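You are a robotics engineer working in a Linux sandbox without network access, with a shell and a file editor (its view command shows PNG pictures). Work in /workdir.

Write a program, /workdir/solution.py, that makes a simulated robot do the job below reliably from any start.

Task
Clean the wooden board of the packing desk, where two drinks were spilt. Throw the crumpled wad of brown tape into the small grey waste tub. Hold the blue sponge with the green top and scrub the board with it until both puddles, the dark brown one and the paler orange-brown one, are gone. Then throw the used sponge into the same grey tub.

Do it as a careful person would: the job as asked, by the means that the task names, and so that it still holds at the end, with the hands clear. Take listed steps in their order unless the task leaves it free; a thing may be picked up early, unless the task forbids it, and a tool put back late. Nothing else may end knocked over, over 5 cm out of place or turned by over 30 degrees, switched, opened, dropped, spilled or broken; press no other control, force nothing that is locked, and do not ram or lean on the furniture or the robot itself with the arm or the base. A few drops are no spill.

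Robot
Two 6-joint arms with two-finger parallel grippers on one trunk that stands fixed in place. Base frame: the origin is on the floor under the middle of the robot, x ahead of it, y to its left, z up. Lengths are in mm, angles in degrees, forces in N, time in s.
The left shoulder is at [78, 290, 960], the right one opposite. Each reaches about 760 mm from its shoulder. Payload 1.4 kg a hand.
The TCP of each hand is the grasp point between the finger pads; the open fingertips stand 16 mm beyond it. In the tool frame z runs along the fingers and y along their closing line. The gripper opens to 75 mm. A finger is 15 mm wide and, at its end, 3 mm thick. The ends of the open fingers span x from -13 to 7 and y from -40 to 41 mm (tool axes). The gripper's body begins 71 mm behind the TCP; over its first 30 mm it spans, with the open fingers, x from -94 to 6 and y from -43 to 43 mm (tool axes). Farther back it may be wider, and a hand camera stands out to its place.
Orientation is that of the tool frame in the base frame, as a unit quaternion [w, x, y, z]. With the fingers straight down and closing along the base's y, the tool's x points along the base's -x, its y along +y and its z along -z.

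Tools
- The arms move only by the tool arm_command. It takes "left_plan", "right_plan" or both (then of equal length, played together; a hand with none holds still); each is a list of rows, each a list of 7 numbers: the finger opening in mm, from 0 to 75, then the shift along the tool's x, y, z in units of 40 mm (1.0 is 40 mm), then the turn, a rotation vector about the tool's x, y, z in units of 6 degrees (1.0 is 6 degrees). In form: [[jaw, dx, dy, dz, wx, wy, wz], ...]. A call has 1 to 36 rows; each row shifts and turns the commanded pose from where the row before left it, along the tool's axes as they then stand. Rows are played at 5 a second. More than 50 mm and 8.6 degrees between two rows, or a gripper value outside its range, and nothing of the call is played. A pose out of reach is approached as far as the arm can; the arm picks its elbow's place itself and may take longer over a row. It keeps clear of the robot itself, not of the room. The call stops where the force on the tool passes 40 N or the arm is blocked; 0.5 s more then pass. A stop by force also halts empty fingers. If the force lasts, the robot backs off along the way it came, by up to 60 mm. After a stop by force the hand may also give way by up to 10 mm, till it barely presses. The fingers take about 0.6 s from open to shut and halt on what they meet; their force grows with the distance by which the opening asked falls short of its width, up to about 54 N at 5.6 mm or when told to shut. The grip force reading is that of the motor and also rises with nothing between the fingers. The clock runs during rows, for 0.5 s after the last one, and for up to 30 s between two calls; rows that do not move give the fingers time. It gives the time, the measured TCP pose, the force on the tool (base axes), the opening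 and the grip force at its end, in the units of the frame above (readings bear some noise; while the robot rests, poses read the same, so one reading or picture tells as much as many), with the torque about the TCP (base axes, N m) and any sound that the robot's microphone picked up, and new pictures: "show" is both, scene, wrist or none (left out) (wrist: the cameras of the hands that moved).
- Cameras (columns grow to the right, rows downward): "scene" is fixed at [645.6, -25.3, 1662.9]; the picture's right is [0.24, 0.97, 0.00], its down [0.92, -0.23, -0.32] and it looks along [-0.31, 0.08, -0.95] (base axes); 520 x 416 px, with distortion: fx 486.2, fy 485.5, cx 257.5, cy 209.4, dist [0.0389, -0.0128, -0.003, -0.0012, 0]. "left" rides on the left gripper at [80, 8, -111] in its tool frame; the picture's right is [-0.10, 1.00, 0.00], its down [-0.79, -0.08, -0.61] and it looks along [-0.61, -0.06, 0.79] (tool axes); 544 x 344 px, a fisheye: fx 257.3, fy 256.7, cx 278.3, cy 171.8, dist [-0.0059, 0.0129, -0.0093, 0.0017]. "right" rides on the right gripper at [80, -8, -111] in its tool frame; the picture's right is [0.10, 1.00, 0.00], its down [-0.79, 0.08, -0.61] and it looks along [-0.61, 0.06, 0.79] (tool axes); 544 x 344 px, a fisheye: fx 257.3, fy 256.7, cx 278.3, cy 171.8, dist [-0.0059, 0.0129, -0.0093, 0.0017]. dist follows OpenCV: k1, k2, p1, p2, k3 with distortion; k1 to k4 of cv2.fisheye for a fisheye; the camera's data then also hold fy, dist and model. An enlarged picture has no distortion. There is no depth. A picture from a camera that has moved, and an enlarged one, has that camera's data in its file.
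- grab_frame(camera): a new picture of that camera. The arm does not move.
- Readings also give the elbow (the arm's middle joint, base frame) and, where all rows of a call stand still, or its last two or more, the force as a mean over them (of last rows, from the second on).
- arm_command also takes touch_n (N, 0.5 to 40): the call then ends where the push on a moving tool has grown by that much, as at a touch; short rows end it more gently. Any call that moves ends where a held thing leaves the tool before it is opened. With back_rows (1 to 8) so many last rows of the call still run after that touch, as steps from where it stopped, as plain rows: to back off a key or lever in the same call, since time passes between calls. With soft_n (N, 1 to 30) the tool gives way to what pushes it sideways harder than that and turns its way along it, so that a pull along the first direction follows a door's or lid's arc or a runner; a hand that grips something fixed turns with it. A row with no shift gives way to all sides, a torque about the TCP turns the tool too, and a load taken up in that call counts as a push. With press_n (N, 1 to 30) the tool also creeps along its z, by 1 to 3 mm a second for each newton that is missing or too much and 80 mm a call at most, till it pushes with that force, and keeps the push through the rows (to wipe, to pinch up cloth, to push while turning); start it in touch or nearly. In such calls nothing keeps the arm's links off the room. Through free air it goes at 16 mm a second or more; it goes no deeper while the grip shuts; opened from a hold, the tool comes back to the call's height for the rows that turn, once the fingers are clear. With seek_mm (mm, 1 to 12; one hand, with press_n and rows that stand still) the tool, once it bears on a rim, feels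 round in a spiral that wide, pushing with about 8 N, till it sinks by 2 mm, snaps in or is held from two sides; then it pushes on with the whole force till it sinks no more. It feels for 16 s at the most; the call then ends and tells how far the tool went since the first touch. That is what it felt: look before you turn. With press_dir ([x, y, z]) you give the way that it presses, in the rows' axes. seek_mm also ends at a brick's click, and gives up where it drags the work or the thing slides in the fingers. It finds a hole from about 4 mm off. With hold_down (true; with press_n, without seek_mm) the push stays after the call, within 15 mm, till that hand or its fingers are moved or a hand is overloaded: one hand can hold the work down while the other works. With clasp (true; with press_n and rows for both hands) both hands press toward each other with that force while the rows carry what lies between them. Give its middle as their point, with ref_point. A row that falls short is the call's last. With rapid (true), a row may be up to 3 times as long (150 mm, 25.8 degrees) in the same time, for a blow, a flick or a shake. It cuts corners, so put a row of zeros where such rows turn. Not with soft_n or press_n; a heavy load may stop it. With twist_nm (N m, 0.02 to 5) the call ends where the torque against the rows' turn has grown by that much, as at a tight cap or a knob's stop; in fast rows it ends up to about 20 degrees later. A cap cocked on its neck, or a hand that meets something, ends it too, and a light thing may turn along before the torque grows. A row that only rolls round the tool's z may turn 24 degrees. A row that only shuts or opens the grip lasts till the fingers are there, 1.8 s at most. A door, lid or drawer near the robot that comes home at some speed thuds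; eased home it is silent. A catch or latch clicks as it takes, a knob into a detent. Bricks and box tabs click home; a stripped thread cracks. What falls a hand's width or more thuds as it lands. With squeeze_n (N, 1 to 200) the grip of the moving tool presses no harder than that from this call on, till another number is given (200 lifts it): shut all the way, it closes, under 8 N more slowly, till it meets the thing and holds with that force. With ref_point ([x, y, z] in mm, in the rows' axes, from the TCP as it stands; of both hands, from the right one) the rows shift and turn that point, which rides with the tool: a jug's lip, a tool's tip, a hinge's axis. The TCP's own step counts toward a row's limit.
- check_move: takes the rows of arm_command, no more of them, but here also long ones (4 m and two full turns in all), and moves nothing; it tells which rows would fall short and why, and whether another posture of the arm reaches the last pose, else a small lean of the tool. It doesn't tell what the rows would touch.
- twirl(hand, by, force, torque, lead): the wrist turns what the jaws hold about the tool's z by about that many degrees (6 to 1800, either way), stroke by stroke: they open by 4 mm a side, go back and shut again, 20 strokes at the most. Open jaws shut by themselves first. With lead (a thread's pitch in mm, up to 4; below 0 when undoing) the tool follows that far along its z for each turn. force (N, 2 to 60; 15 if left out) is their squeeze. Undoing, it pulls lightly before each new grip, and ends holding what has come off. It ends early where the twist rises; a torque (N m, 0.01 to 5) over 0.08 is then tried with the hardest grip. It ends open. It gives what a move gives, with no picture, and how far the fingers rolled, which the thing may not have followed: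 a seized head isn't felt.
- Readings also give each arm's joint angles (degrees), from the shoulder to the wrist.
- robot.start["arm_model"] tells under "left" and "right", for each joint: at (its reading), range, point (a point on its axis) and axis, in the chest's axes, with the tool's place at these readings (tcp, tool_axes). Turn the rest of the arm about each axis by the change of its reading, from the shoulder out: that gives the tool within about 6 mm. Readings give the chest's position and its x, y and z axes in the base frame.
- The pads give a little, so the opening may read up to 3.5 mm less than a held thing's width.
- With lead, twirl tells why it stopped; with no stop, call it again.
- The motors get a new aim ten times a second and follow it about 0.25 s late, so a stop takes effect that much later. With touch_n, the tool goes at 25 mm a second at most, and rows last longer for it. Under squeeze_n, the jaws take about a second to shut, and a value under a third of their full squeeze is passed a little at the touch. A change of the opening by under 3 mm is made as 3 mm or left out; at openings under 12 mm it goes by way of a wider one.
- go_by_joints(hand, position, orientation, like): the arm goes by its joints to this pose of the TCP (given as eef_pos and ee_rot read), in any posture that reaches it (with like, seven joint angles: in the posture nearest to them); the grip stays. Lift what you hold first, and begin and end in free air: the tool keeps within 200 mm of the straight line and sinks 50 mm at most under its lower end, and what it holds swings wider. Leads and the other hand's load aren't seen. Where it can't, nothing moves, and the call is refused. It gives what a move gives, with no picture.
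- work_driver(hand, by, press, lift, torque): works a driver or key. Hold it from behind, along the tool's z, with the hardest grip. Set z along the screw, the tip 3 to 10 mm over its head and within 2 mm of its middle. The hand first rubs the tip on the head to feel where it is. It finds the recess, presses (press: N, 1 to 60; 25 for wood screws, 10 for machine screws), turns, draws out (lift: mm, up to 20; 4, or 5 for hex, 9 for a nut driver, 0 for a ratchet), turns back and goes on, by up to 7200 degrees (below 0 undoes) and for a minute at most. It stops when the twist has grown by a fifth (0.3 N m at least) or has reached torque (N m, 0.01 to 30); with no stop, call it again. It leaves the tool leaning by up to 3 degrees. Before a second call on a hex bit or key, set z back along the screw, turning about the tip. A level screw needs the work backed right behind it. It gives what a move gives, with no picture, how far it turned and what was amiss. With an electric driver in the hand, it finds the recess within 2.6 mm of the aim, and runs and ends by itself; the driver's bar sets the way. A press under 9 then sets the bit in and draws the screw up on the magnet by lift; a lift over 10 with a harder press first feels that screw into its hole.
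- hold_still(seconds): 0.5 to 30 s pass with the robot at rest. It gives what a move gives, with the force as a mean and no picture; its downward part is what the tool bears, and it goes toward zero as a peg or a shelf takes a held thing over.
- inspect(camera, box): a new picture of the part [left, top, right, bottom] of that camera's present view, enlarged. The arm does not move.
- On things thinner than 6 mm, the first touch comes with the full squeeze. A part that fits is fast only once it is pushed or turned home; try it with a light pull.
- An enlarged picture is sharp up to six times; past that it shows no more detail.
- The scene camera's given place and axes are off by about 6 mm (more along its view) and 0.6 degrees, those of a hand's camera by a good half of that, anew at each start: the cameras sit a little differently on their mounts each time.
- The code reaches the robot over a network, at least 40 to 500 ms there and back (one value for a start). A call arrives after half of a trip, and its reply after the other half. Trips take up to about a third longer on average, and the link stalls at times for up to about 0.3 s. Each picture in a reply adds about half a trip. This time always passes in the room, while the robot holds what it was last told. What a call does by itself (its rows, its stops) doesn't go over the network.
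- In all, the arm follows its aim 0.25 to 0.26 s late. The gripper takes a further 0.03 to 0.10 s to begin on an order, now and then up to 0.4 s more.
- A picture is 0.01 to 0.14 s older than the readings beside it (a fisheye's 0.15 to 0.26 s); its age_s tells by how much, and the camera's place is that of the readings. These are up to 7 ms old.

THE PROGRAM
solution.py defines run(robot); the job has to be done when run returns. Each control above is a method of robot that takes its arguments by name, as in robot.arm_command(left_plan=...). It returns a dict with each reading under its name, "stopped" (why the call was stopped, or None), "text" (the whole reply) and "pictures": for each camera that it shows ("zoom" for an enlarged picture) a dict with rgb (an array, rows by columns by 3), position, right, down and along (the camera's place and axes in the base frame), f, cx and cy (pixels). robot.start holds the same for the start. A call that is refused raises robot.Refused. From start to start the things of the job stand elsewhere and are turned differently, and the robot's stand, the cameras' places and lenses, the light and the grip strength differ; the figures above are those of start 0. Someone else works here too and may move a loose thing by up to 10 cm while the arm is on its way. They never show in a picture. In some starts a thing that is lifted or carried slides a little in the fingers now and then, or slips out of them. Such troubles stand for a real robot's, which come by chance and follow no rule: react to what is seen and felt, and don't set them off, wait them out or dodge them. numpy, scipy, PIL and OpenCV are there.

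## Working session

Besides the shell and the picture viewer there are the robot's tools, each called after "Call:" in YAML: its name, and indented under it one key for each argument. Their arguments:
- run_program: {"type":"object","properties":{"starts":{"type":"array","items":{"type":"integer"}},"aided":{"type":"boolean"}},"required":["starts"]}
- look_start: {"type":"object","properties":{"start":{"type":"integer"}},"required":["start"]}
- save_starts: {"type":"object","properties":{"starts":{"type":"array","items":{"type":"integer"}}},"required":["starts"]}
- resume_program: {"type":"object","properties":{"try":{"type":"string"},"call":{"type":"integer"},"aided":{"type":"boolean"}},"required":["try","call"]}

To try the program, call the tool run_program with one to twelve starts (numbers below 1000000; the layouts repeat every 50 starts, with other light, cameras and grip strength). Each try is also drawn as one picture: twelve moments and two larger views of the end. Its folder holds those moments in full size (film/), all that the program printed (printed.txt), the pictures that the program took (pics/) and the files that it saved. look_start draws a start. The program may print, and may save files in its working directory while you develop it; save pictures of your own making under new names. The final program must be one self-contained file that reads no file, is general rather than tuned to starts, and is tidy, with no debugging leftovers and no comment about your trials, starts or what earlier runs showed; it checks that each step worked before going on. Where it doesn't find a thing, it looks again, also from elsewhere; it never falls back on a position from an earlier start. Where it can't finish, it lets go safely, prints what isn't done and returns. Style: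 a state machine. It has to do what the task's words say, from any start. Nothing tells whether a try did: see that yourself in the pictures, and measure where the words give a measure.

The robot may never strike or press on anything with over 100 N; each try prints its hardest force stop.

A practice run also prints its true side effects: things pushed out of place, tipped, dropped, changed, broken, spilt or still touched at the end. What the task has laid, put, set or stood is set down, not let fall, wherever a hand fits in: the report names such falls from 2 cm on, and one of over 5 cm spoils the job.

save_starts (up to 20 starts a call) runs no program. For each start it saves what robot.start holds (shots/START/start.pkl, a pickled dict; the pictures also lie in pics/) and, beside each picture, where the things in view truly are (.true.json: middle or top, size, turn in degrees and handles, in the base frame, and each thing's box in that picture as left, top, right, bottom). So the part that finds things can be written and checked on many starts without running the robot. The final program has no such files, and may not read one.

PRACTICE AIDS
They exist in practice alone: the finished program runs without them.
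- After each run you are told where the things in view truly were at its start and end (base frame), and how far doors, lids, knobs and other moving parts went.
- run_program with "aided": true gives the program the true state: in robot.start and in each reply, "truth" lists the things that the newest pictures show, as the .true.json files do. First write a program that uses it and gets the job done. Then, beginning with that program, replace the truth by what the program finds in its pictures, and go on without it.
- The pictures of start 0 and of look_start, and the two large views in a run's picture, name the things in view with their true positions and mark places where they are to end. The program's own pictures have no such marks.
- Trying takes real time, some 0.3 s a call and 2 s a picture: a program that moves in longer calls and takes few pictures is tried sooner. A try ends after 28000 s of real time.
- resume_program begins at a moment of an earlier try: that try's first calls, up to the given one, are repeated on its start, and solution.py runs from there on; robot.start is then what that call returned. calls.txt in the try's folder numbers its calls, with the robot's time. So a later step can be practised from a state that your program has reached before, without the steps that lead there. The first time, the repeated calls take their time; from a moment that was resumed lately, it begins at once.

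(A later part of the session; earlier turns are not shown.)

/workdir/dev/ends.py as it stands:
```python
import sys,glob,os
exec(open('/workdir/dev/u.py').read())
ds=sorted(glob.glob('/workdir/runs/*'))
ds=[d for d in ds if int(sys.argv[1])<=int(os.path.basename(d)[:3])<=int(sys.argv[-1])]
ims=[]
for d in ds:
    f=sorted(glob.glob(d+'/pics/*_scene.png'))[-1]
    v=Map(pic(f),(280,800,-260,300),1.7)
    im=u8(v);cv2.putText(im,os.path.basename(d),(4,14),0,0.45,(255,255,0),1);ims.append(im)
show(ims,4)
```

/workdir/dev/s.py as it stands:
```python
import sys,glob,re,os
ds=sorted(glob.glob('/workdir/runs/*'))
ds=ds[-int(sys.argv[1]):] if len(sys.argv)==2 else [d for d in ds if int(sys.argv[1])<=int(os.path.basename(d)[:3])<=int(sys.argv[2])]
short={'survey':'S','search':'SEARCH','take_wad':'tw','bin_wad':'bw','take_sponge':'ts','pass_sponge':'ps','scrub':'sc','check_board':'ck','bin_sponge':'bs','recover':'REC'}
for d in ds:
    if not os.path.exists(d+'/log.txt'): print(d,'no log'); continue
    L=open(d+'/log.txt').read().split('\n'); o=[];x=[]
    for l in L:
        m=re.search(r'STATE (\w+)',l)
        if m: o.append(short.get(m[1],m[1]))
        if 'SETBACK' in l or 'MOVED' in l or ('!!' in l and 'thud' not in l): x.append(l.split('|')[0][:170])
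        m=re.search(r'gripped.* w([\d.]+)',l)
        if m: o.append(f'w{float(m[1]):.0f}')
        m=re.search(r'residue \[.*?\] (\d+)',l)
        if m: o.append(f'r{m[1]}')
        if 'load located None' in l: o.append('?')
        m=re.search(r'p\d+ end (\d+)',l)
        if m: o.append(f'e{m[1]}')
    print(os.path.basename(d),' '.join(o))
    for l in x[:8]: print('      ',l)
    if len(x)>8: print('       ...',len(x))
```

View /workdir/start0/pics/000_scene.png

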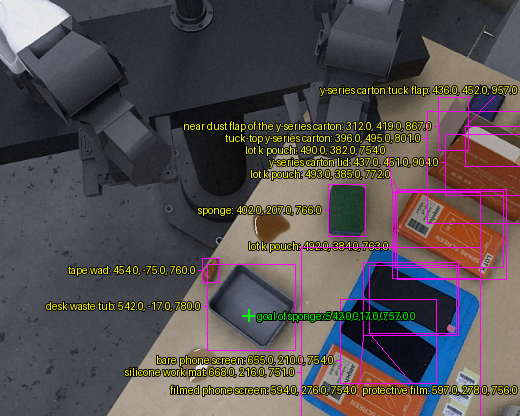

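Call:
run_program:
  starts: [18,36,38,50,51,52,53,54,55,56,58,67]
  aided: true

```text
start 18: the program ran to its end; ended at 222 s after 111 calls; force stops 0; side effects: none; picture: runs/030_start18/film.png
truly, at the start (base frame, mm): tape wad middle [401.0, -70.0, 760.0], turned 136.0 degrees; desk waste tub middle [530.0, -27.0, 780.0], turned 32.0 degrees; sponge middle [418.0, 131.0, 766.0]; near dust flap of the y-series carton middle [277.0, 383.0, 867.0], turned to 142.0 degrees (shut 0.0, open 150.0); y-series carton tuck flap middle [400.0, 417.0, 957.0], turned to 18.0 degrees (shut 4.0, open 90.0); y-series carton lid middle [402.0, 416.0, 904.0], turned to 100.0 degrees (shut 0.0, open 175.0); lot k pouch middle [457.0, 350.0, 772.0]; lot k pouch middle [456.0, 349.0, 763.0]; lot k pouch middle [455.0, 347.0, 754.0]; protective film middle [561.0, 243.0, 756.0], its own corners [[481.0, 204.0, 756.0], [533.0, 158.0, 756.0], [636.0, 277.0, 756.0], [584.0, 323.0, 756.0]], 100% lying open; filmed phone screen middle [559.0, 241.0, 754.0], turned -41.0 degrees; bare phone screen middle [620.0, 175.0, 754.0], turned -48.0 degrees
truly, at the end (base frame, mm): tape wad middle [501.0, -8.0, 765.0], turned -64.0 degrees; desk waste tub middle [532.0, -22.0, 780.0], turned 34.0 degrees; sponge middle [539.0, -22.0, 778.0]; y-series carton tuck flap middle [400.0, 417.0, 957.0], turned to 18.0 degrees (shut 4.0, open 90.0); near dust flap of the y-series carton middle [277.0, 383.0, 867.0], turned to 142.0 degrees (shut 0.0, open 150.0); y-series carton lid middle [402.0, 416.0, 904.0], turned to 100.0 degrees (shut 0.0, open 175.0); tuck-top y-series carton middle [360.0, 460.0, 801.0], turned -47.0 degrees; far dust flap of the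 y-series carton middle [442.0, 538.0, 867.0], turned to 142.0 degrees (shut 0.0, open 150.0); lot k pouch middle [457.0, 350.0, 772.0]; lot k pouch middle [456.0, 349.0, 763.0]; ink pad middle [212.0, 523.0, 756.0], turned -45.0 degrees; rubber stamp middle [276.0, 587.0, 789.0], turned -45.0 degrees; lot k pouch middle [455.0, 347.0, 754.0]; batch card middle [360.0, 672.0, 750.0], turned -45.0 degrees; protective film middle [561.0, 243.0, 756.0], its own corners [[481.0, 204.0, 756.0], [533.0, 158.0, 756.0], [636.0, 277.0, 756.0], [584.0, 323.0, 756.0]], 100% lying open; filmed phone screen middle [559.0, 241.0, 754.0], turned -41.0 degrees
truly, parts that move: near dust flap of the y-series carton turns from 0 (shut) to 150 (open) degrees: 142 at the start, 142 to 142 on the way, 142 at the end; y-series carton tuck flap turns from 4 (shut) to 90 (open) degrees: 18 at the start, 18 to 18 on the way, 18 at the end; y-series carton lid turns from 0 (shut) to 175 (open) degrees: 100 at the start, 100 to 100 on the way, 100 at the end; far dust flap of the y-series carton turns from 0 (shut) to 150 (open) degrees: 142 at the start, 142 to 142 on the way, 142 at the end; contact bar turns from 0 (shut) to 110 (open) degrees: 110 at the start, 110 to 110 on the way, 110 at the end
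Done.

start 36: the program ran to its end; ended at 241 s after 113 calls; force stops 0; side effects: none; picture: runs/030_start36/film.png
truly, at the start (base frame, mm): tape wad middle [560.0, -61.0, 760.0], turned 96.0 degrees; desk waste tub middle [673.0, 23.0, 780.0], turned 50.0 degrees; sponge middle [526.0, 151.0, 766.0]; near dust flap of the y-series carton middle [383.0, 419.0, 867.0], turned to 142.0 degrees (shut 0.0, open 150.0); y-series carton tuck flap middle [507.0, 452.0, 957.0], turned to 18.0 degrees (shut 4.0, open 90.0); y-series carton lid middle [508.0, 451.0, 904.0], turned to 100.0 degrees (shut 0.0, open 175.0); lot k pouch middle [564.0, 385.0, 772.0]; lot k pouch middle [563.0, 384.0, 763.0]; lot k pouch middle [561.0, 382.0, 754.0]; tuck-top y-series carton middle [467.0, 495.0, 801.0], turned -47.0 degrees
truly, at the end (base frame, mm): tape wad middle [713.0, 8.0, 765.0], turned -80.0 degrees; desk waste tub middle [673.0, 23.0, 780.0], turned 50.0 degrees; sponge middle [680.0, 36.0, 781.0]; near dust flap of the y-series carton middle [383.0, 419.0, 867.0], turned to 142.0 degrees (shut 0.0, open 150.0); y-series carton tuck flap middle [507.0, 452.0, 957.0], turned to 18.0 degrees (shut 4.0, open 90.0); y-series carton lid middle [508.0, 451.0, 904.0], turned to 100.0 degrees (shut 0.0, open 175.0); tuck-top y-series carton middle [467.0, 495.0, 801.0], turned -47.0 degrees; ink pad middle [318.0, 559.0, 756.0], turned -45.0 degrees; far dust flap of the y-series carton middle [549.0, 573.0, 867.0], turned to 142.0 degrees (shut 0.0, open 150.0); rubber stamp middle [382.0, 622.0, 789.0], turned -45.0 degrees; lot k pouch middle [564.0, 385.0, 772.0]; lot k pouch middle [563.0, 384.0, 763.0]; lot k pouch middle [561.0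, 382.0, 754.0]
truly, parts that move: near dust flap of the y-series carton turns from 0 (shut) to 150 (open) degrees: 142 at the start, 142 to 142 on the way, 142 at the end; y-series carton tuck flap turns from 4 (shut) to 90 (open) degrees: 18 at the start, 18 to 18 on the way, 18 at the end; y-series carton lid turns from 0 (shut) to 175 (open) degrees: 100 at the start, 100 to 100 on the way, 100 at the end; far dust flap of the y-series carton turns from 0 (shut) to 150 (open) degrees: 142 at the start, 142 to 142 on the way, 142 at the end; contact bar turns from 0 (shut) to 110 (open) degrees: 110 at the start, 110 to 110 on the way, 110 at the end
Done.

start 38: the program ran to its end; ended at 258 s after 138 calls; force stops 0; side effects: none; picture: runs/030_start38/film.png
truly, at the start (base frame, mm): tape wad middle [469.0, -96.0, 760.0], turned 53.0 degrees; desk waste tub middle [552.0, 0.0, 780.0], turned 45.0 degrees; sponge middle [453.0, 108.0, 766.0]; near dust flap of the y-series carton middle [277.0, 383.0, 867.0], turned to 142.0 degrees (shut 0.0, open 150.0); y-series carton tuck flap middle [400.0, 417.0, 957.0], turned to 18.0 degrees (shut 4.0, open 90.0); y-series carton lid middle [402.0, 416.0, 904.0], turned to 100.0 degrees (shut 0.0, open 175.0); lot k pouch middle [457.0, 350.0, 772.0]; lot k pouch middle [456.0, 349.0, 763.0]; lot k pouch middle [455.0, 347.0, 754.0]; protective film middle [561.0, 243.0, 756.0], its own corners [[481.0, 204.0, 756.0], [533.0, 158.0, 756.0], [636.0, 277.0, 756.0], [584.0, 323.0, 756.0]], 100% lying open; filmed phone screen middle [559.0, 241.0, 754.0], turned -41.0 degrees; bare phone screen middle [620.0, 175.0, 754.0], turned -48.0 degrees; tuck-top y-series carton middle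 [360.0, 460.0, 801.0], turned -47.0 degrees; silicone work mat middle [633.0, 181.0, 751.0], turned -44.0 degrees
truly, at the end (base frame, mm): tape wad middle [567.0, 1.0, 761.0], turned -147.0 degrees; desk waste tub middle [551.0, 0.0, 780.0], turned 45.0 degrees; sponge middle [545.0, -1.0, 781.0]; y-series carton tuck flap middle [400.0, 417.0, 957.0], turned to 18.0 degrees (shut 4.0, open 90.0); near dust flap of the y-series carton middle [277.0, 383.0, 867.0], turned to 142.0 degrees (shut 0.0, open 150.0); y-series carton lid middle [402.0, 416.0, 904.0], turned to 100.0 degrees (shut 0.0, open 175.0); tuck-top y-series carton middle [360.0, 460.0, 801.0], turned -47.0 degrees; lot k pouch middle [457.0, 350.0, 772.0]; ink pad middle [212.0, 523.0, 756.0], turned -45.0 degrees; lot k pouch middle [456.0, 349.0, 763.0]; rubber stamp middle [276.0, 587.0, 789.0], turned -45.0 degrees; lot k pouch middle [455.0, 347.0, 754.0]; protective film middle [561.0, 243.0, 756.0], its own corners [[481.0, 204.0, 756.0], [533.0, 158.0, 756.0], [636.0, 277.0, 756.0], [584.0, 323.0, 756.0]], 100% lying open; filmed phone screen middle [559.0, 241.0, 754.0], turned -41.0 degrees
truly, parts that move: near dust flap of the y-series carton turns from 0 (shut) to 150 (open) degrees: 142 at the start, 142 to 142 on the way, 142 at the end; y-series carton tuck flap turns from 4 (shut) to 90 (open) degrees: 18 at the start, 18 to 18 on the way, 18 at the end; y-series carton lid turns from 0 (shut) to 175 (open) degrees: 100 at the start, 100 to 100 on the way, 100 at the end; far dust flap of the y-series carton turns from 0 (shut) to 150 (open) degrees: 142 at the start, 142 to 142 on the way, 142 at the end; tester switch turns from -12 (shut) to 12 (open) degrees: -12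 at the start, -12 to -12 on the way, -12 at the end; contact bar turns from 0 (shut) to 110 (open) degrees: 110 at the start, 110 to 110 on the way, 110 at the end
Done.

start 50: the program ran to its end; ended at 343 s after 166 calls; force stops 0; side effects: none; picture: runs/030_start50/film.png
truly, at the start (base frame, mm): tape wad middle [454.0, -75.0, 760.0], turned 140.0 degrees; desk waste tub middle [542.0, -17.0, 780.0], turned -50.0 degrees; sponge middle [402.0, 207.0, 766.0]; near dust flap of the y-series carton middle [312.0, 419.0, 867.0], turned to 142.0 degrees (shut 0.0, open 150.0); y-series carton tuck flap middle [436.0, 452.0, 957.0], turned to 18.0 degrees (shut 4.0, open 90.0); y-series carton lid middle [437.0, 451.0, 904.0], turned to 100.0 degrees (shut 0.0, open 175.0); lot k pouch middle [493.0, 385.0, 772.0]; lot k pouch middle [492.0, 384.0, 763.0]; lot k pouch middle [490.0, 382.0, 754.0]; protective film middle [597.0, 278.0, 756.0], its own corners [[516.0, 239.0, 756.0], [568.0, 194.0, 756.0], [672.0, 313.0, 756.0], [619.0, 358.0, 756.0]], 100% lying open; filmed phone screen middle [594.0, 276.0, 754.0], turned -41.0 degrees; tuck-top y-series carton middle [396.0, 495.0, 801.0], turned -47.0 degrees; bare phone screen middle [655.0, 210.0, 754.0], turned -48.0 degrees; silicone work mat middle [668.0, 216.0, 751.0], turned -44.0 degrees
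truly, at the end (base frame, mm): tape wad middle [573.0, 1.0, 762.0], turned 48.0 degrees; desk waste tub middle [540.0, -17.0, 780.0], turned -51.0 degrees; sponge middle [531.0, -25.0, 781.0]; near dust flap of the y-series carton middle [312.0, 419.0, 867.0], turned to 142.0 degrees (shut 0.0, open 150.0); y-series carton tuck flap middle [436.0, 452.0, 957.0], turned to 18.0 degrees (shut 4.0, open 90.0); y-series carton lid middle [437.0, 451.0, 904.0], turned to 100.0 degrees (shut 0.0, open 175.0); tuck-top y-series carton middle [396.0, 495.0, 801.0], turned -47.0 degrees; far dust flap of the y-series carton middle [478.0, 573.0, 867.0], turned to 142.0 degrees (shut 0.0, open 150.0); lot k pouch middle [493.0, 385.0, 772.0]; lot k pouch middle [492.0, 384.0, 763.0]; ink pad middle [247.0, 559.0, 756.0], turned -45.0 degrees; lot k pouch middle [490.0, 382.0, 754.0]; rubber stamp middle [311.0, 622.0, 789.0], turned -45.0 degrees; protective film middle [597.0, 278.0, 756.0], its own corners [[516.0, 239.0, 756.0], [568.0, 194.0, 756.0], [672.0, 313.0, 756.0], [619.0, 358.0, 756.0]], 100% lying open; filmed phone screen middle [594.0, 276.0, 754.0], turned -41.0 degrees; batch card middle [396.0, 707.0, 750.0], turned -45.0 degrees
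truly, parts that move: near dust flap of the y-series carton turns from 0 (shut) to 150 (open) degrees: 142 at the start, 142 to 142 on the way, 142 at the end; y-series carton tuck flap turns from 4 (shut) to 90 (open) degrees: 18 at the start, 18 to 18 on the way, 18 at the end; y-series carton lid turns from 0 (shut) to 175 (open) degrees: 100 at the start, 100 to 100 on the way, 100 at the end; far dust flap of the y-series carton turns from 0 (shut) to 150 (open) degrees: 142 at the start, 142 to 142 on the way, 142 at the end; contact bar turns from 0 (shut) to 110 (open) degrees: 110 at the start, 110 to 110 on the way, 110 at the end
Done.

start 51: the program ran to its end; ended at 407 s after 243 calls; force stops 0; side effects: none; picture: runs/030_start51/film.png
truly, at the start (base frame, mm): tape wad middle [428.0, -73.0, 760.0], turned -166.0 degrees; desk waste tub middle [550.0, -21.0, 780.0], turned 51.0 degrees; sponge middle [415.0, 148.0, 766.0]; near dust flap of the y-series carton middle [277.0, 383.0, 867.0], turned to 142.0 degrees (shut 0.0, open 150.0); y-series carton tuck flap middle [401.0, 417.0, 957.0], turned to 18.0 degrees (shut 4.0, open 90.0); y-series carton lid middle [402.0, 415.0, 904.0], turned to 100.0 degrees (shut 0.0, open 175.0); lot k pouch middle [458.0, 350.0, 772.0]; lot k pouch middle [457.0, 349.0, 763.0]; lot k pouch middle [455.0, 347.0, 754.0]; protective film middle [561.0, 243.0, 756.0], its own corners [[481.0, 204.0, 756.0], [533.0, 158.0, 756.0], [636.0, 277.0, 756.0], [584.0, 323.0, 756.0]], 100% lying open; filmed phone screen middle [559.0, 240.0, 754.0], turned -41.0 degrees; tuck-top y-series carton middle [361.0, 460.0, 801.0], turned -47.0 degrees; bare phone screen middle [620.0, 175.0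, 754.0], turned -48.0 degrees; silicone work mat middle [633.0, 180.0, 751.0], turned -44.0 degrees; far dust flap of the y-series carton middle [443.0, 537.0, 867.0], turned to 142.0 degrees (shut 0.0, open 150.0)
truly, at the end (base frame, mm): tape wad middle [581.0, -93.0, 764.0], turned -162.0 degrees; desk waste tub middle [601.0, -92.0, 780.0], turned 57.0 degrees; sponge middle [419.0, 153.0, 766.0]; y-series carton tuck flap middle [401.0, 417.0, 957.0], turned to 18.0 degrees (shut 4.0, open 90.0); y-series carton lid middle [402.0, 415.0, 904.0], turned to 100.0 degrees (shut 0.0, open 175.0); near dust flap of the y-series carton middle [277.0, 383.0, 867.0], turned to 142.0 degrees (shut 0.0, open 150.0); far dust flap of the y-series carton middle [443.0, 537.0, 867.0], turned to 142.0 degrees (shut 0.0, open 150.0); tuck-top y-series carton middle [361.0, 460.0, 801.0], turned -47.0 degrees; lot k pouch middle [458.0, 350.0, 772.0]; lot k pouch middle [457.0, 349.0, 763.0]; ink pad middle [212.0, 523.0, 756.0], turned -45.0 degrees; lot k pouch middle [455.0, 347.0, 754.0]; rubber stamp middle [276.0, 587.0, 789.0], turned -45.0 degrees; batch card middle [361.0, 672.0, 750.0], turned -45.0 degrees; protective film middle [561.0, 243.0, 756.0], its own corners [[481.0, 204.0, 756.0], [533.0, 158.0, 756.0], [636.0, 277.0, 756.0], [584.0, 323.0, 756.0]], 100% lying open; filmed phone screen middle [559.0, 240.0, 754.0], turned -41.0 degrees
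truly, parts that move: near dust flap of the y-series carton turns from 0 (shut) to 150 (open) degrees: 142 at the start, 142 to 142 on the way, 142 at the end; y-series carton tuck flap turns from 4 (shut) to 90 (open) degrees: 18 at the start, 18 to 18 on the way, 18 at the end; y-series carton lid turns from 0 (shut) to 175 (open) degrees: 100 at the start, 100 to 100 on the way, 100 at the end; far dust flap of the y-series carton turns from 0 (shut) to 150 (open) degrees: 142 at the start, 142 to 142 on the way, 142 at the end; contact bar turns from 0 (shut) to 110 (open) degrees: 110 at the start, 110 to 110 on the way, 110 at the end
check_board: a puddle's place is out of sight
check_board: a puddle's place is out of sight
check_board: a puddle's place is out of sight
check_board: a puddle's place is out of sight
check_board: a puddle's place is out of sight
check_board: a puddle's place is out of sight
check_board: a puddle's place is out of sight
check_board: a puddle's place is out of sight
check_board: a puddle's place is out of sight
Not done: the board is not clean; the sponge is not in the tub

start 52: the program ran to its end; ended at 271 s after 143 calls; force stops 0; side effects: none; picture: runs/030_start52/film.png
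truly, at the start (base frame, mm): tape wad middle [427.0, -9.0, 760.0], turned 114.0 degrees; desk waste tub middle [546.0, 55.0, 780.0], turned -54.0 degrees; sponge middle [467.0, 169.0, 766.0]; near dust flap of the y-series carton middle [277.0, 454.0, 867.0], turned to 142.0 degrees (shut 0.0, open 150.0); y-series carton tuck flap middle [401.0, 487.0, 957.0], turned to 18.0 degrees (shut 4.0, open 90.0); y-series carton lid middle [402.0, 486.0, 904.0], turned to 100.0 degrees (shut 0.0, open 175.0); lot k pouch middle [458.0, 420.0, 772.0]; lot k pouch middle [457.0, 420.0, 763.0]; lot k pouch middle [455.0, 417.0, 754.0]; protective film middle [561.0, 313.0, 756.0], its own corners [[481.0, 274.0, 756.0], [533.0, 229.0, 756.0], [636.0, 348.0, 756.0], [584.0, 393.0, 756.0]], 100% lying open; filmed phone screen middle [559.0, 311.0, 754.0], turned -41.0 degrees; bare phone screen middle [620.0, 245.0, 754.0], turned -48.0 degrees; tuck-top y-series carton middle [361.0, 530.0, 801.0], turned -47.0 degrees; silicone work mat middle [633.0, 251.0, 751.0], turned -44.0 degrees
truly, at the end (base frame, mm): tape wad middle [585.0, 58.0, 765.0], turned 14.0 degrees; desk waste tub middle [546.0, 55.0, 780.0], turned -54.0 degrees; sponge middle [533.0, 58.0, 780.0]; y-series carton tuck flap middle [401.0, 487.0, 957.0], turned to 18.0 degrees (shut 4.0, open 90.0); near dust flap of the y-series carton middle [277.0, 454.0, 867.0], turned to 142.0 degrees (shut 0.0, open 150.0); y-series carton lid middle [402.0, 486.0, 904.0], turned to 100.0 degrees (shut 0.0, open 175.0); tuck-top y-series carton middle [361.0, 530.0, 801.0], turned -47.0 degrees; lot k pouch middle [458.0, 420.0, 772.0]; far dust flap of the y-series carton middle [443.0, 608.0, 867.0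], turned to 142.0 degrees (shut 0.0, open 150.0); lot k pouch middle [457.0, 420.0, 763.0]; lot k pouch middle [455.0, 417.0, 754.0]; protective film middle [561.0, 313.0, 756.0], its own corners [[481.0, 274.0, 756.0], [533.0, 229.0, 756.0], [636.0, 348.0, 756.0], [584.0, 393.0, 756.0]], 100% lying open; filmed phone screen middle [559.0, 311.0, 754.0], turned -41.0 degrees; bare phone screen middle [620.0, 245.0, 754.0], turned -48.0 degrees
truly, parts that move: near dust flap of the y-series carton turns from 0 (shut) to 150 (open) degrees: 142 at the start, 142 to 142 on the way, 142 at the end; y-series carton tuck flap turns from 4 (shut) to 90 (open) degrees: 18 at the start, 18 to 18 on the way, 18 at the end; y-series carton lid turns from 0 (shut) to 175 (open) degrees: 100 at the start, 100 to 100 on the way, 100 at the end; far dust flap of the y-series carton turns from 0 (shut) to 150 (open) degrees: 142 at the start, 142 to 142 on the way, 142 at the end; contact bar turns from 0 (shut) to 110 (open) degrees: 110 at the start, 110 to 110 on the way, 110 at the end; tester switch turns from -12 (shut) to 12 (open) degrees: -12 at the start, -12 to -12 on the way, -12 at the end
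Done.

start 53: the program ran to its end; ended at 267 s after 139 calls; force stops 0; side effects: none; picture: runs/030_start53/film.png
truly, at the start (base frame, mm): tape wad middle [403.0, -13.0, 760.0], turned 153.0 degrees; desk waste tub middle [547.0, 78.0, 780.0], turned -54.0 degrees; sponge middle [436.0, 158.0, 766.0]; near dust flap of the y-series carton middle [277.0, 454.0, 867.0], turned to 142.0 degrees (shut 0.0, open 150.0); y-series carton tuck flap middle [401.0, 487.0, 957.0], turned to 18.0 degrees (shut 4.0, open 90.0); y-series carton lid middle [402.0, 486.0, 904.0], turned to 100.0 degrees (shut 0.0, open 175.0); protective film middle [561.0, 313.0, 756.0], its own corners [[481.0, 274.0, 756.0], [533.0, 229.0, 756.0], [636.0, 348.0, 756.0], [584.0, 393.0, 756.0]], 100% lying open; filmed phone screen middle [559.0, 311.0, 754.0], turned -41.0 degrees; lot k pouch middle [458.0, 420.0, 772.0]; lot k pouch middle [457.0, 420.0, 763.0]; lot k pouch middle [455.0, 417.0, 754.0]; bare phone screen middle [620.0, 245.0, 754.0], turned -48.0 degrees; silicone work mat middle [633.0, 251.0, 751.0], turned -44.0 degrees
truly, at the end (base frame, mm): desk waste tub middle [547.0, 78.0, 780.0], turned -54.0 degrees; sponge middle [538.0, 85.0, 781.0]; tuck-top y-series carton middle [361.0, 530.0, 801.0], turned -47.0 degrees; lot k pouch middle [458.0, 420.0, 772.0]; lot k pouch middle [457.0, 420.0, 763.0]; lot k pouch middle [455.0, 417.0, 754.0]; protective film middle [561.0, 313.0, 756.0], its own corners [[481.0, 274.0, 756.0], [533.0, 229.0, 756.0], [636.0, 348.0, 756.0], [584.0, 393.0, 756.0]], 100% lying open; filmed phone screen middle [559.0, 311.0, 754.0], turned -41.0 degrees; bare phone screen middle [620.0, 245.0,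 754.0], turned -48.0 degrees
truly, parts that move: near dust flap of the y-series carton turns from 0 (shut) to 150 (open) degrees: 142 at the start, 142 to 142 on the way, 142 at the end; y-series carton tuck flap turns from 4 (shut) to 90 (open) degrees: 18 at the start, 18 to 18 on the way, 18 at the end; y-series carton lid turns from 0 (shut) to 175 (open) degrees: 100 at the start, 100 to 100 on the way, 100 at the end; far dust flap of the y-series carton turns from 0 (shut) to 150 (open) degrees: 142 at the start, 142 to 142 on the way, 142 at the end; contact bar turns from 0 (shut) to 110 (open) degrees: 110 at the start, 110 to 110 on the way, 110 at the end
Done.

start 54: the program ran to its end; ended at 352 s after 159 calls; force stops 0; side effects: none; picture: runs/030_start54/film.png
truly, at the start (base frame, mm): tape wad middle [581.0, -93.0, 760.0], turned -143.0 degrees; desk waste tub middle [658.0, 36.0, 780.0], turned 45.0 degrees; sponge middle [535.0, 200.0, 766.0]; near dust flap of the y-series carton middle [383.0, 419.0, 867.0], turned to 142.0 degrees (shut 0.0, open 150.0); y-series carton tuck flap middle [507.0, 452.0, 957.0], turned to 18.0 degrees (shut 4.0, open 90.0); y-series carton lid middle [508.0, 451.0, 904.0], turned to 100.0 degrees (shut 0.0, open 175.0); lot k pouch middle [563.0, 385.0, 772.0]; lot k pouch middle [562.0, 384.0, 763.0]; lot k pouch middle [561.0, 382.0, 754.0]; tuck-top y-series carton middle [466.0, 495.0, 801.0], turned -47.0 degrees
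truly, at the end (base frame, mm): tape wad middle [674.0, 37.0, 775.0], turned -126.0 degrees; desk waste tub middle [658.0, 36.0, 780.0], turned 45.0 degrees; sponge middle [650.0, 9.0, 786.0]; near dust flap of the y-series carton middle [383.0, 419.0, 867.0], turned to 142.0 degrees (shut 0.0, open 150.0); y-series carton tuck flap middle [507.0, 452.0, 957.0], turned to 18.0 degrees (shut 4.0, open 90.0); y-series carton lid middle [508.0, 451.0, 904.0], turned to 100.0 degrees (shut 0.0, open 175.0); tuck-top y-series carton middle [466.0, 495.0, 801.0], turned -47.0 degrees; ink pad middle [318.0, 559.0, 756.0], turned -45.0 degrees; far dust flap of the y-series carton middle [548.0, 573.0, 867.0], turned to 142.0 degrees (shut 0.0, open 150.0); rubber stamp middle [382.0, 622.0, 789.0], turned -45.0 degrees; lot k pouch middle [563.0, 385.0, 772.0]; lot k pouch middle [562.0, 384.0, 763.0]; lot k pouch middle [561.0, 382.0, 754.0]
truly, parts that move: near dust flap of the y-series carton turns from 0 (shut) to 150 (open) degrees: 142 at the start, 142 to 142 on the way, 142 at the end; y-series carton tuck flap turns from 4 (shut) to 90 (open) degrees: 18 at the start, 18 to 18 on the way, 18 at the end; y-series carton lid turns from 0 (shut) to 175 (open) degrees: 100 at the start, 100 to 100 on the way, 100 at the end; far dust flap of the y-series carton turns from 0 (shut) to 150 (open) degrees: 142 at the start, 142 to 142 on the way, 142 at the end; contact bar turns from 0 (shut) to 110 (open) degrees: 110 at the start, 110 to 110 on the way, 110 at the end; tester switch turns from -12 (shut) to 12 (open) degrees: -12 at the start, -12 to -12 on the way, -12 at the end; test key slides from 0 (shut) to 2 (open) mm: -0 at the start, -0 to -0 on the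 way, -0 at the end
Done.

start 55: the program ran to its end; ended at 258 s after 120 calls; force stops 0; side effects: none; picture: runs/030_start55/film.png
truly, at the start (base frame, mm): tape wad middle [475.0, -103.0, 760.0], turned -40.0 degrees; desk waste tub middle [570.0, -20.0, 780.0], turned -45.0 degrees; sponge middle [404.0, 152.0, 766.0]; near dust flap of the y-series carton middle [277.0, 383.0, 867.0], turned to 142.0 degrees (shut 0.0, open 150.0); y-series carton tuck flap middle [401.0, 417.0, 957.0], turned to 18.0 degrees (shut 4.0, open 90.0); y-series carton lid middle [402.0, 415.0, 904.0], turned to 100.0 degrees (shut 0.0, open 175.0); lot k pouch middle [458.0, 350.0, 772.0]; lot k pouch middle [457.0, 349.0, 763.0]; lot k pouch middle [455.0, 347.0, 754.0]; protective film middle [561.0, 243.0, 756.0], its own corners [[481.0, 204.0, 756.0], [533.0, 158.0, 756.0], [636.0, 277.0, 756.0], [584.0, 323.0, 756.0]], 100% lying open; filmed phone screen middle [559.0, 240.0, 754.0], turned -41.0 degrees; tuck-top y-series carton middle [361.0, 460.0, 801.0], turned -47.0 degrees; bare phone screen middle [620.0, 175.0, 754.0], turned -48.0 degrees; silicone work mat middle [633.0, 180.0, 751.0], turned -44.0 degrees; far dust flap of the y-series carton middle [443.0, 537.0, 867.0], turned to 142.0 degrees (shut 0.0, open 150.0)
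truly, at the end (base frame, mm): tape wad middle [564.0, 29.0, 765.0], turned 60.0 degrees; desk waste tub middle [574.0, -5.0, 780.0], turned -45.0 degrees; sponge middle [567.0, -16.0, 780.0]; y-series carton tuck flap middle [401.0, 417.0, 957.0], turned to 18.0 degrees (shut 4.0, open 90.0); near dust flap of the y-series carton middle [277.0, 383.0, 867.0], turned to 142.0 degrees (shut 0.0, open 150.0); y-series carton lid middle [402.0, 415.0, 904.0], turned to 100.0 degrees (shut 0.0, open 175.0); tuck-top y-series carton middle [361.0, 460.0, 801.0], turned -47.0 degrees; far dust flap of the y-series carton middle [443.0, 537.0, 867.0], turned to 142.0 degrees (shut 0.0, open 150.0); lot k pouch middle [458.0, 350.0, 772.0]; lot k pouch middle [457.0, 349.0, 763.0]; ink pad middle [212.0, 523.0, 756.0], turned -45.0 degrees; rubber stamp middle [276.0, 587.0, 789.0], turned -45.0 degrees; lot k pouch middle [455.0, 347.0, 754.0]; batch card middle [361.0, 672.0, 750.0], turned -45.0 degrees; protective film middle [561.0, 243.0, 756.0], its own corners [[481.0, 204.0, 756.0], [533.0, 158.0, 756.0], [636.0, 277.0, 756.0], [584.0, 323.0, 756.0]], 100% lying open; filmed phone screen middle [559.0, 240.0, 754.0], turned -41.0 degrees
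truly, parts that move: near dust flap of the y-series carton turns from 0 (shut) to 150 (open) degrees: 142 at the start, 142 to 142 on the way, 142 at the end; y-series carton tuck flap turns from 4 (shut) to 90 (open) degrees: 18 at the start, 18 to 18 on the way, 18 at the end; y-series carton lid turns from 0 (shut) to 175 (open) degrees: 100 at the start, 100 to 100 on the way, 100 at the end; far dust flap of the y-series carton turns from 0 (shut) to 150 (open) degrees: 142 at the start, 142 to 142 on the way, 142 at the end; contact bar turns from 0 (shut) to 110 (open) degrees: 110 at the start, 110 to 110 on the way, 110 at the end; tester switch turns from -12 (shut) to 12 (open) degrees: -12 at the start, -12 to -12 on the way, -12 at the end
Done.

start 56: the program ran to its end; ended at 238 s after 108 calls; force stops 0; side effects: none; picture: runs/030_start56/film.png
truly, at the start (base frame, mm): tape wad middle [554.0, -141.0, 760.0], turned -9.0 degrees; desk waste tub middle [652.0, -3.0, 780.0], turned 46.0 degrees; sponge middle [452.0, 213.0, 766.0]; near dust flap of the y-series carton middle [348.0, 383.0, 867.0], turned to 142.0 degrees (shut 0.0, open 150.0); y-series carton tuck flap middle [471.0, 417.0, 957.0], turned to 18.0 degrees (shut 4.0, open 90.0); y-series carton lid middle [472.0, 416.0, 904.0], turned to 100.0 degrees (shut 0.0, open 175.0); lot k pouch middle [528.0, 350.0, 772.0]; lot k pouch middle [527.0, 349.0, 763.0]; lot k pouch middle [526.0, 347.0, 754.0]; tuck-top y-series carton middle [431.0, 460.0, 801.0], turned -47.0 degrees; protective film middle [632.0, 243.0, 756.0], its own corners [[551.0, 204.0, 756.0], [604.0, 159.0, 756.0], [707.0, 277.0, 756.0], [655.0, 323.0, 756.0]], 100% lying open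; filmed phone screen middle [629.0, 241.0, 754.0], turned -41.0 degrees
truly, at the end (base frame, mm): tape wad middle [671.0, 29.0, 762.0], turned 129.0 degrees; desk waste tub middle [652.0, -2.0, 780.0], turned 46.0 degrees; sponge middle [648.0, 0.0, 778.0]; near dust flap of the y-series carton middle [348.0, 383.0, 867.0], turned to 142.0 degrees (shut 0.0, open 150.0); y-series carton tuck flap middle [471.0, 417.0, 957.0], turned to 18.0 degrees (shut 4.0, open 90.0); y-series carton lid middle [472.0, 416.0, 904.0], turned to 100.0 degrees (shut 0.0, open 175.0); tuck-top y-series carton middle [431.0, 460.0, 801.0], turned -47.0 degrees; ink pad middle [283.0, 523.0, 756.0], turned -45.0 degrees; far dust flap of the y-series carton middle [513.0, 538.0, 867.0], turned to 142.0 degrees (shut 0.0, open 150.0); rubber stamp middle [346.0, 587.0, 789.0], turned -45.0 degrees; lot k pouch middle [528.0, 350.0, 772.0]; lot k pouch middle [527.0, 349.0, 763.0]; lot k pouch middle [526.0, 347.0, 754.0]; batch card middle [431.0, 672.0, 750.0], turned -45.0 degrees
truly, parts that move: near dust flap of the y-series carton turns from 0 (shut) to 150 (open) degrees: 142 at the start, 142 to 142 on the way, 142 at the end; y-series carton tuck flap turns from 4 (shut) to 90 (open) degrees: 18 at the start, 18 to 18 on the way, 18 at the end; y-series carton lid turns from 0 (shut) to 175 (open) degrees: 100 at the start, 100 to 100 on the way, 100 at the end; far dust flap of the y-series carton turns from 0 (shut) to 150 (open) degrees: 142 at the start, 142 to 142 on the way, 142 at the end; contact bar turns from 0 (shut) to 110 (open) degrees: 110 at the start, 110 to 110 on the way, 110 at the end; tester switch turns from -12 (shut) to 12 (open) degrees: -12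 at the start, -12 to -12 on the way, -12 at the end
Done.

start 58: the program ran to its end; ended at 382 s after 165 calls; force stops 0; side effects: none; picture: runs/030_start58/film.png
truly, at the start (base frame, mm): tape wad middle [504.0, 59.0, 760.0], turned -141.0 degrees; desk waste tub middle [622.0, 71.0, 780.0], turned 45.0 degrees; sponge middle [456.0, 262.0, 766.0]; near dust flap of the y-series carton middle [348.0, 454.0, 867.0], turned to 142.0 degrees (shut 0.0, open 150.0); y-series carton tuck flap middle [471.0, 487.0, 957.0], turned to 18.0 degrees (shut 4.0, open 90.0); y-series carton lid middle [473.0, 486.0, 904.0], turned to 100.0 degrees (shut 0.0, open 175.0); lot k pouch middle [528.0, 420.0, 772.0]; lot k pouch middle [527.0, 420.0, 763.0]; lot k pouch middle [526.0, 417.0, 754.0]; protective film middle [632.0, 313.0, 756.0], its own corners [[552.0, 274.0, 756.0], [604.0, 229.0, 756.0], [707.0, 348.0, 756.0], [655.0, 393.0, 756.0]], 100% lying open; filmed phone screen middle [629.0, 311.0, 754.0], turned -41.0 degrees
truly, at the end (base frame, mm): tape wad middle [582.0, 83.0, 765.0], turned -94.0 degrees; desk waste tub middle [622.0, 71.0, 780.0], turned 45.0 degrees; sponge middle [620.0, 88.0, 780.0]; near dust flap of the y-series carton middle [348.0, 454.0, 867.0], turned to 142.0 degrees (shut 0.0, open 150.0); y-series carton tuck flap middle [471.0, 487.0, 957.0], turned to 18.0 degrees (shut 4.0, open 90.0); y-series carton lid middle [473.0, 486.0, 904.0], turned to 100.0 degrees (shut 0.0, open 175.0); tuck-top y-series carton middle [431.0, 530.0, 801.0], turned -47.0 degrees; lot k pouch middle [528.0, 420.0, 772.0]; lot k pouch middle [527.0, 420.0, 763.0]; lot k pouch middle [526.0, 417.0, 754.0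]; protective film middle [632.0, 313.0, 756.0], its own corners [[552.0, 274.0, 756.0], [604.0, 229.0, 756.0], [707.0, 348.0, 756.0], [655.0, 393.0, 756.0]], 100% lying open; filmed phone screen middle [629.0, 311.0, 754.0], turned -41.0 degrees
truly, parts that move: near dust flap of the y-series carton turns from 0 (shut) to 150 (open) degrees: 142 at the start, 142 to 142 on the way, 142 at the end; y-series carton tuck flap turns from 4 (shut) to 90 (open) degrees: 18 at the start, 18 to 18 on the way, 18 at the end; y-series carton lid turns from 0 (shut) to 175 (open) degrees: 100 at the start, 100 to 100 on the way, 100 at the end; far dust flap of the y-series carton turns from 0 (shut) to 150 (open) degrees: 142 at the start, 142 to 142 on the way, 142 at the end; tester switch turns from -12 (shut) to 12 (open) degrees: -12 at the start, -12 to -12 on the way, -12 at the end; contact bar turns from 0 (shut) to 110 (open) degrees: 110 at the start, 110 to 110 on the way, 110 at the end
Done.

start 67: the program ran to its end; ended at 241 s after 115 calls; force stops 0; side effects: none; picture: runs/030_start67/film.png
truly, at the start (base frame, mm): tape wad middle [457.0, 32.0, 760.0], turned -37.0 degrees; desk waste tub middle [584.0, 61.0, 780.0], turned -125.0 degrees; sponge middle [357.0, 244.0, 766.0]; near dust flap of the y-series carton middle [277.0, 454.0, 867.0], turned to 142.0 degrees (shut 0.0, open 150.0); y-series carton tuck flap middle [401.0, 487.0, 957.0], turned to 18.0 degrees (shut 4.0, open 90.0); y-series carton lid middle [402.0, 486.0, 904.0], turned to 100.0 degrees (shut 0.0, open 175.0); lot k pouch middle [458.0, 420.0, 772.0]; lot k pouch middle [457.0, 420.0, 763.0]; lot k pouch middle [455.0, 417.0, 754.0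]; protective film middle [561.0, 313.0, 756.0], its own corners [[481.0, 274.0, 756.0], [533.0, 229.0, 756.0], [636.0, 348.0, 756.0], [584.0, 393.0, 756.0]], 100% lying open; filmed phone screen middle [559.0, 311.0, 754.0], turned -41.0 degrees; tuck-top y-series carton middle [361.0, 530.0, 801.0], turned -47.0 degrees; bare phone screen middle [620.0, 245.0, 754.0], turned -48.0 degrees; silicone work mat middle [633.0, 251.0, 751.0], turned -44.0 degrees; far dust flap of the y-series carton middle [443.0, 608.0, 867.0], turned to 142.0 degrees (shut 0.0, open 150.0); ink pad middle [212.0, 594.0, 756.0], turned -45.0 degrees
truly, at the end (base frame, mm): tape wad middle [618.0, 65.0, 764.0], turned -31.0 degrees; desk waste tub middle [584.0, 61.0, 780.0], turned -126.0 degrees; sponge middle [562.0, 39.0, 786.0]; y-series carton tuck flap middle [401.0, 487.0, 957.0], turned to 18.0 degrees (shut 4.0, open 90.0); near dust flap of the y-series carton middle [277.0, 454.0, 867.0], turned to 142.0 degrees (shut 0.0, open 150.0); y-series carton lid middle [402.0, 486.0, 904.0], turned to 100.0 degrees (shut 0.0, open 175.0); tuck-top y-series carton middle [361.0, 530.0, 801.0], turned -47.0 degrees; lot k pouch middle [458.0, 420.0, 772.0]; far dust flap of the y-series carton middle [443.0, 608.0, 867.0], turned to 142.0 degrees (shut 0.0, open 150.0); lot k pouch middle [457.0, 420.0, 763.0]; lot k pouch middle [455.0, 417.0, 754.0]; ink pad middle [212.0, 594.0, 756.0], turned -45.0 degrees; rubber stamp middle [276.0, 658.0, 789.0], turned -45.0 degrees; protective film middle [561.0, 313.0, 756.0], its own corners [[481.0, 274.0, 756.0], [533.0, 229.0, 756.0], [636.0, 348.0, 756.0], [584.0, 393.0, 756.0]], 100% lying open; filmed phone screen middle [559.0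, 311.0, 754.0], turned -41.0 degrees; bare phone screen middle [620.0, 245.0, 754.0], turned -48.0 degrees
truly, parts that move: near dust flap of the y-series carton turns from 0 (shut) to 150 (open) degrees: 142 at the start, 142 to 142 on the way, 142 at the end; y-series carton tuck flap turns from 4 (shut) to 90 (open) degrees: 18 at the start, 18 to 18 on the way, 18 at the end; y-series carton lid turns from 0 (shut) to 175 (open) degrees: 100 at the start, 100 to 100 on the way, 100 at the end; far dust flap of the y-series carton turns from 0 (shut) to 150 (open) degrees: 142 at the start, 142 to 142 on the way, 142 at the end; contact bar turns from 0 (shut) to 110 (open) degrees: 110 at the start, 110 to 110 on the way, 110 at the end; tester switch turns from -12 (shut) to 12 (open) degrees: -12 at the start, -12 to -12 on the way, -12 at the end; test key slides from 0 (shut) to 2 (open) mm: -0 at the start, -0 to -0 on the way, -0 at the end
Done.
```

```bash
cd /workdir && python3 dev/s.py 12 | cut -c1-260; python3 dev/ends.py 30; grep -v '^   td' runs/030_start51/log.txt | cut -c1-200 | head -60
```

```text
030_start18 S tw w25 bw S ts w33 sc sc ck r0 r0 bs S e0 e0
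030_start36 S tw w25 bw S ts w31 sc sc ck r0 r0 bs S e0 e0
         !! 27 right hand out of reach, approached as far as the arm can: row 5 (row 5: the arm can't take that pose from this posture; short by 6.0 mm and 3.0 degrees)
         !! 28 right hand out of reach, approached as far as the arm can: row 3 (row 3: the arm can't take that pose from this posture; short by 7.0 mm and 4.0 degrees)
030_start38 S tw w25 bw S ts ps w32 S ts w33 sc sc ck r0 r0 bs S e0 e0
030_start50 S tw w25 bw S ts ps w36 S ts w34 sc sc ck r0 r118 sc ck r0 r0 bs S e0 e0
030_start51 S tw w25 bw bw S ts w33 sc sc ck r0 REC ck r0 REC ck r0 REC ck r0 REC ck r0 REC ck r0 REC ck r0 REC ck r0 REC ck r0 REC e0 e9999
       #27 t43 p6 TUB MOVED 
       #106 t213 p28 SETBACK a puddle's place is out of sight 
       #120 t232 p33 SETBACK a puddle's place is out of sight 
       #135 t252 p38 SETBACK a puddle's place is out of sight 
       #150 t272 p43 SETBACK a puddle's place is out of sight 
       #165 t292 p48 SETBACK a puddle's place is out of sight 
       #180 t312 p53 SETBACK a puddle's place is out of sight 
       #195 t332 p58 SETBACK a puddle's place is out of sight 
       ... 10
030_start52 S tw w25 bw S ts ps w33 S ts w30 sc sc ck r0 r0 bs S e0 e0
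030_start53 S tw w25 bw S ts ps w33 S ts w33 sc sc ck r0 r0 bs S e0 e0
030_start54 S tw w25 bw S ts ps w36 S ts w32 sc sc ck r0 r227 sc ck r0 r0 bs S e0 e0
030_start55 S tw w25 bw S ts w37 sc sc ck r0 r0 bs S SEARCH e0 e0
030_start56 S tw w25 bw S ts w35 sc sc ck r0 r0 bs S e0 e0
030_start58 S tw w25 bw S ts ps w33 S ts w33 sc sc ck r0 r95 sc ck r0 r0 bs S e0 e0
030_start67 S tw w25 bw S ts w34 sc sc ck r0 r0 bs S e0 e0
#0 t0 p0 STATE survey 
#3 t7 p1 survey Box([556.2 -19.7] yaw -39 foot 750.0) Box([422.3 149.2] yaw 84 foot 750.0) Box([436.1 -71.6] yaw 14 foot 750.0) <[364.   19.2] [ 586.8 -167.6]> |r [ 267.3 -439.6 1001.6] [-30.   11.9  
#3 t7 p1 STATE take_wad 
#3 t7 p1 wad plan Pose([436.1 -71.6 770.5] [17.3 25.   0. ]) 56.12 |r [ 267.3 -439.6 1001.6] [-30.   11.9  -0.4] w74.9 F[-1.1  1.1 -1.5]
#5 t13 p2 wad seen Box([434.5 -58.6] yaw 16 foot 750.0) |r [408.7 -81.4 866.2] [17.1 24.7  0.1] w55.9 F[-3.2 -2.4  0.3] T:wad[428. -73. 760.]
#10 t19 p2 felt 5.04 |r [428.6 -12.3 772.5] [17.2 25.4  0.4] w0.0 F[-1.3 -1.2  6.9]
#15 t26 p3 wad seen Box([428.3 -62.8] yaw 14 foot 755.0) |r [436.9 -57.  848. ] [17.  25.7  0. ] w56.2 F[0.6 0.6 1.8] T:wad[428. -73. 760.]
#17 t29 p4 wad seen Box([425.4 -64.5] yaw 15 foot 755.0) |r [428.5 -61.9 810.6] [17.  25.6  0. ] w56.2 F[0.4 0.2 1.4] T:wad[428. -73. 760.]
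#19 t31 p4 down Pose([425.4 -64.5 775.5] [17.3 25.   0. ]) |r [425.9 -63.8 775.1] [17.  25.6  0. ] w56.2 F[ 0.1 -0.9  1.9] T:wad[428. -73. 760.]
#21 t34 p4 pressed |r [425.8 -63.9 772.4] [17.  25.5 -0.1] w35.0 F[-4.6 -2.   7.9] T:wad[428. -73. 760.]
#23 t36 p5 gripped |r [427.  -60.9 772.3] [17.5 25.9  0.8] w25.2 F[-2.6 -0.5  6.3] T:wad[426. -69. 760.]
#23 t36 p5 STATE bin_wad 
#23 t36 p5 drop Pose([546.8 -11.7 846.6] [30.6 33.9  0. ]) |r [427.  -60.9 772.3] [17.5 25.9  0.8] w25.2 F[-2.6 -0.5  6.3] T:wad[426. -69. 760.]
#27 t43 p6 TUB MOVED |r [548.  -10.8 849.3] [30.5 34.3 -0.2] w25.0 F[-0.2  1.5  2. ] T:wad[548. -17. 832.]
#30 t47 p7 STATE bin_wad 
#30 t47 p7 drop Pose([592.3 -85.2 846.6] [22.  33.9  0. ]) |r [364.8  19.  866.8] [46.4 25.4  0.3] w25.0 F[ 4.6  4.7 -0.3] T:wad[368.   7. 851.]
#34 t54 p8 release Pose([592.3 -85.2 846.6] [22.  33.9  0. ]) |r [593.5 -83.5 852.3] [22.3 34.5  0.2] w25.0 F[-2.3 -0.8  1.4] T:wad[592. -88. 835.] T:tub[596. -95. 780.]
#37 t64 p8 let go |r [591.9 -85.2 886.9] [22.1 33.2  0.2] w0.0 F[ 5.8  3.6 -0.3] T:wad[576. -95. 764.] T:tub[596. -95. 780.]
#37 t64 p8 STATE survey 
#40 t67 p10 in tub True False |r [ 269.5 -439.4  996. ] [-30.1  11.4  -0.3] w0.0 F[-2.9  1.4 -4.2]
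#40 t67 p10 survey Box([601.8 -92.9] yaw -37 foot 750.0) Box([421.9 149.2] yaw 84 foot 750.0) None <[364.   19.2] [ 586.8 -167.6]> |r [ 269.5 -439.4  996. ] [-30.1  11.4  -0.3] w0.0 F[-2.9  1.4 -4.2]
#40 t67 p10 STATE take_sponge 
#44 t76 p13 sponge seen <Box([411.2 156. ] yaw 85 foot 790.5) m0.41 l1.6> |r [407.   98.  873.8] [83.2 45.3 -0.6] w74.6 F[-4.1 -4.  -0.5] T:sponge[415. 148. 766.]
#46 t79 p14 sponge seen <Box([409.8 153.1] yaw 85 foot 788.8) m0.26 l1.1> |r [412.1 150.7 836.8] [84.6 45.7 -1.1] w74.6 F[ 1.7 -0.5  1.1] T:sponge[415. 148. 766.]
#52 t85 p14 felt -4.08 Pose([408.9 146.5 793.3] [84.8 45.  -0.3]) |r [409.  148.3 777.2] [84.8 45.7 -0.6] w74.6 F[-1.9 -3.2  5.8] T:sponge[415. 148. 766.]
#55 t90 p14 down |r [408.5 147.6 788.9] [84.7 45.5 -0.6] w74.6 F[0.3 0.2 2.3] T:sponge[415. 148. 766.]
#57 t95 p15 gripped |r [410.  150.3 790.6] [85.  46.3 -0.8] w32.6 F[-2.1 -2.7  2.7] T:sponge[416. 149. 767.]
#57 t95 p15 STATE scrub 
#61 t101 p17 load located [-9.4  1.9] [-12.4   3.2  10.7] |r [346.3  15.4 816.3] [16.4 41.2 -0.8] w28.6 F[ 2.2  1.9 -0.9] T:sponge[362.   6. 792.]
#65 t104 p19 load located [-0.9  1.9] [-21.8   5.1  10.7] |r [340.1  18.9 821.3] [16.3 41.3 -0.6] w28.6 F[-2.  -2.5  0.3] T:sponge[355.   9. 797.]
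#69 t108 p19 down [364.   19.2] Pose([355.1  22.6 790.6] [16.4 46.3 -0.8]) 12 [33.  84.3] |r [343.2  23.  786.5] [16.4 42.3 -0. ] w28.8 F[-2.7 -0.2  6.5] T:sponge[358.  13. 767.]
#72 t121 p20 rubbed 11.93 |r [352.4  14.  785.9] [15.1 43.9 -1.3] w28.8 F[-1.  -5.8  5.4] T:sponge[370.   1. 767.]
#74 t132 p20 rubbed 13.43 |r [351.2  35.8 787.4] [16.6 44.6  2.2] w28.8 F[2.7 4.2 1. ] T:sponge[367.  29. 767.]
#76 t144 p20 rubbed 12.03 |r [352.8  14.1 786. ] [15.  43.9 -1.6] w28.8 F[-2.2 -6.1  5.4] T:sponge[370.   1. 767.]
#78 t156 p20 rubbed 13.73 |r [350.8  36.2 787.7] [16.6 44.6  2.2] w28.8 F[2.8 5.3 0.4] T:sponge[366.  29. 767.]
#79 t157 p20 STATE scrub 
#84 t164 p22 load located [ 0.9 -0. ] [-22.7   7.   10.7] |r [ 541.7 -179.6  826.1] [-15.6  41.4  -0.5] w28.6 F[-0.7  0.4  2.1] T:sponge[ 550. -186.  803.]
#88 t169 p22 down [ 586.8 -167.6] Pose([ 556.4 -187.5  790.6] [-15.9  46.3  -0.8]) 7 [52.2 23.2] |r [ 547.  -179.   783.7] [-16.   42.5  -0.2] w28.8 F[-3.1  0.5  7. ] T:sponge[ 554. -185.  767.]
#90 t176 p23 rubbed 19.17 |r [ 561.3 -178.4  784.8] [-16.4  45.4   1.5] w28.8 F[5.  1.6 2.4] T:sponge[ 572. -187.  767.]
#91 t182 p23 rubbed 16.87 |r [ 553.  -177.   782.5] [-16.4  44.   -0.1] w28.8 F[-3.4  0.4  6.6] T:sponge[ 561. -183.  766.]
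#92 t188 p23 rubbed 19.47 |r [ 562.3 -178.1  785.1] [-16.4  45.4   1.5] w28.8 F[6.6 1.9 1.2] T:sponge[ 573. -187.  767.]
#93 t194 p23 rubbed 17.47 |r [ 552.8 -176.9  783.1] [-16.3  44.2  -0.1] w28.8 F[2.2 1.3 5. ] T:sponge[ 561. -184.  766.]
#94 t196 p23 STATE check_board 
#97 t200 p24 residue [364.   19.2] 0  |r [ 583.6 -166.8  875.4] [13.6 45.7  0.1] w28.6 F[-10.   -1.9  -0.2] T:sponge[ 594. -166.  850.]
#106 t213 p28 SETBACK a puddle's place is out of sight |r [ 585.4 -166.   866.7] [14.2 45.1  0.3] w28.6 F[ 7.2  1.4 -1.3] T:sponge[ 596. -166.  839.]
#106 t213 p28 STATE recover 
#108 t217 p28 STATE check_board 
#111 t218 p29 residue [364.   19.2] 0  |r [ 586.5 -166.2  872.9] [14.1 45.8  0.3] w28.6 F[ 1.2  0.1 -0.4] T:sponge[ 597. -166.  846.]
#120 t232 p33 SETBACK a puddle's place is out of sight |r [ 586.2 -165.1  867.2] [14.1 45.   0.2] w28.6 F[ 7.6  2.4 -1.6] T:sponge[ 596. -165.  840.]
#120 t232 p33 STATE recover 
#122 t236 p33 STATE check_board 
#125 t237 p34 residue [364.   19.2] 0  |r [ 586.6 -165.4  872.4] [14.1 45.6  0.2] w28.6 F[2.8 1.7 1. ] T:sponge[ 597. -165.  846.]
#135 t252 p38 SETBACK a puddle's place is out of sight |r [ 585.3 -165.8  865.8] [14.2 45.1  0.3] w28.6 F[ 8.5  2.2 -2.2] T:sponge[ 596. -165.  839.]
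#135 t252 p38 STATE recover 
#137 t256 p38 STATE check_board 
#140 t258 p39 residue [364.   19.2] 0  |r [ 586.8 -166.2  871.3] [14.1 45.8  0.3] w28.6 F[3.5 0.8 0.4] T:sponge[ 598. -165.  845.]
#150 t272 p43 SETBACK a puddle's place is out of sight |r [ 585.7 -166.   865.1] [13.9 45.1  0.3] w28.6 F[ 8.2  1.9 -1.2] T:sponge[ 596. -165.  838.]
#150 t272 p43 STATE recover 
#152 t276 p43 STATE check_board 
#155 t278 p44 residue [364.   19.2] 0  |r [ 586.6 -166.   869.4] [13.9 45.4  0.4] w28.6 F[-1.8  0.2 -0.2] T:sponge[ 597. -165.  843.]
```

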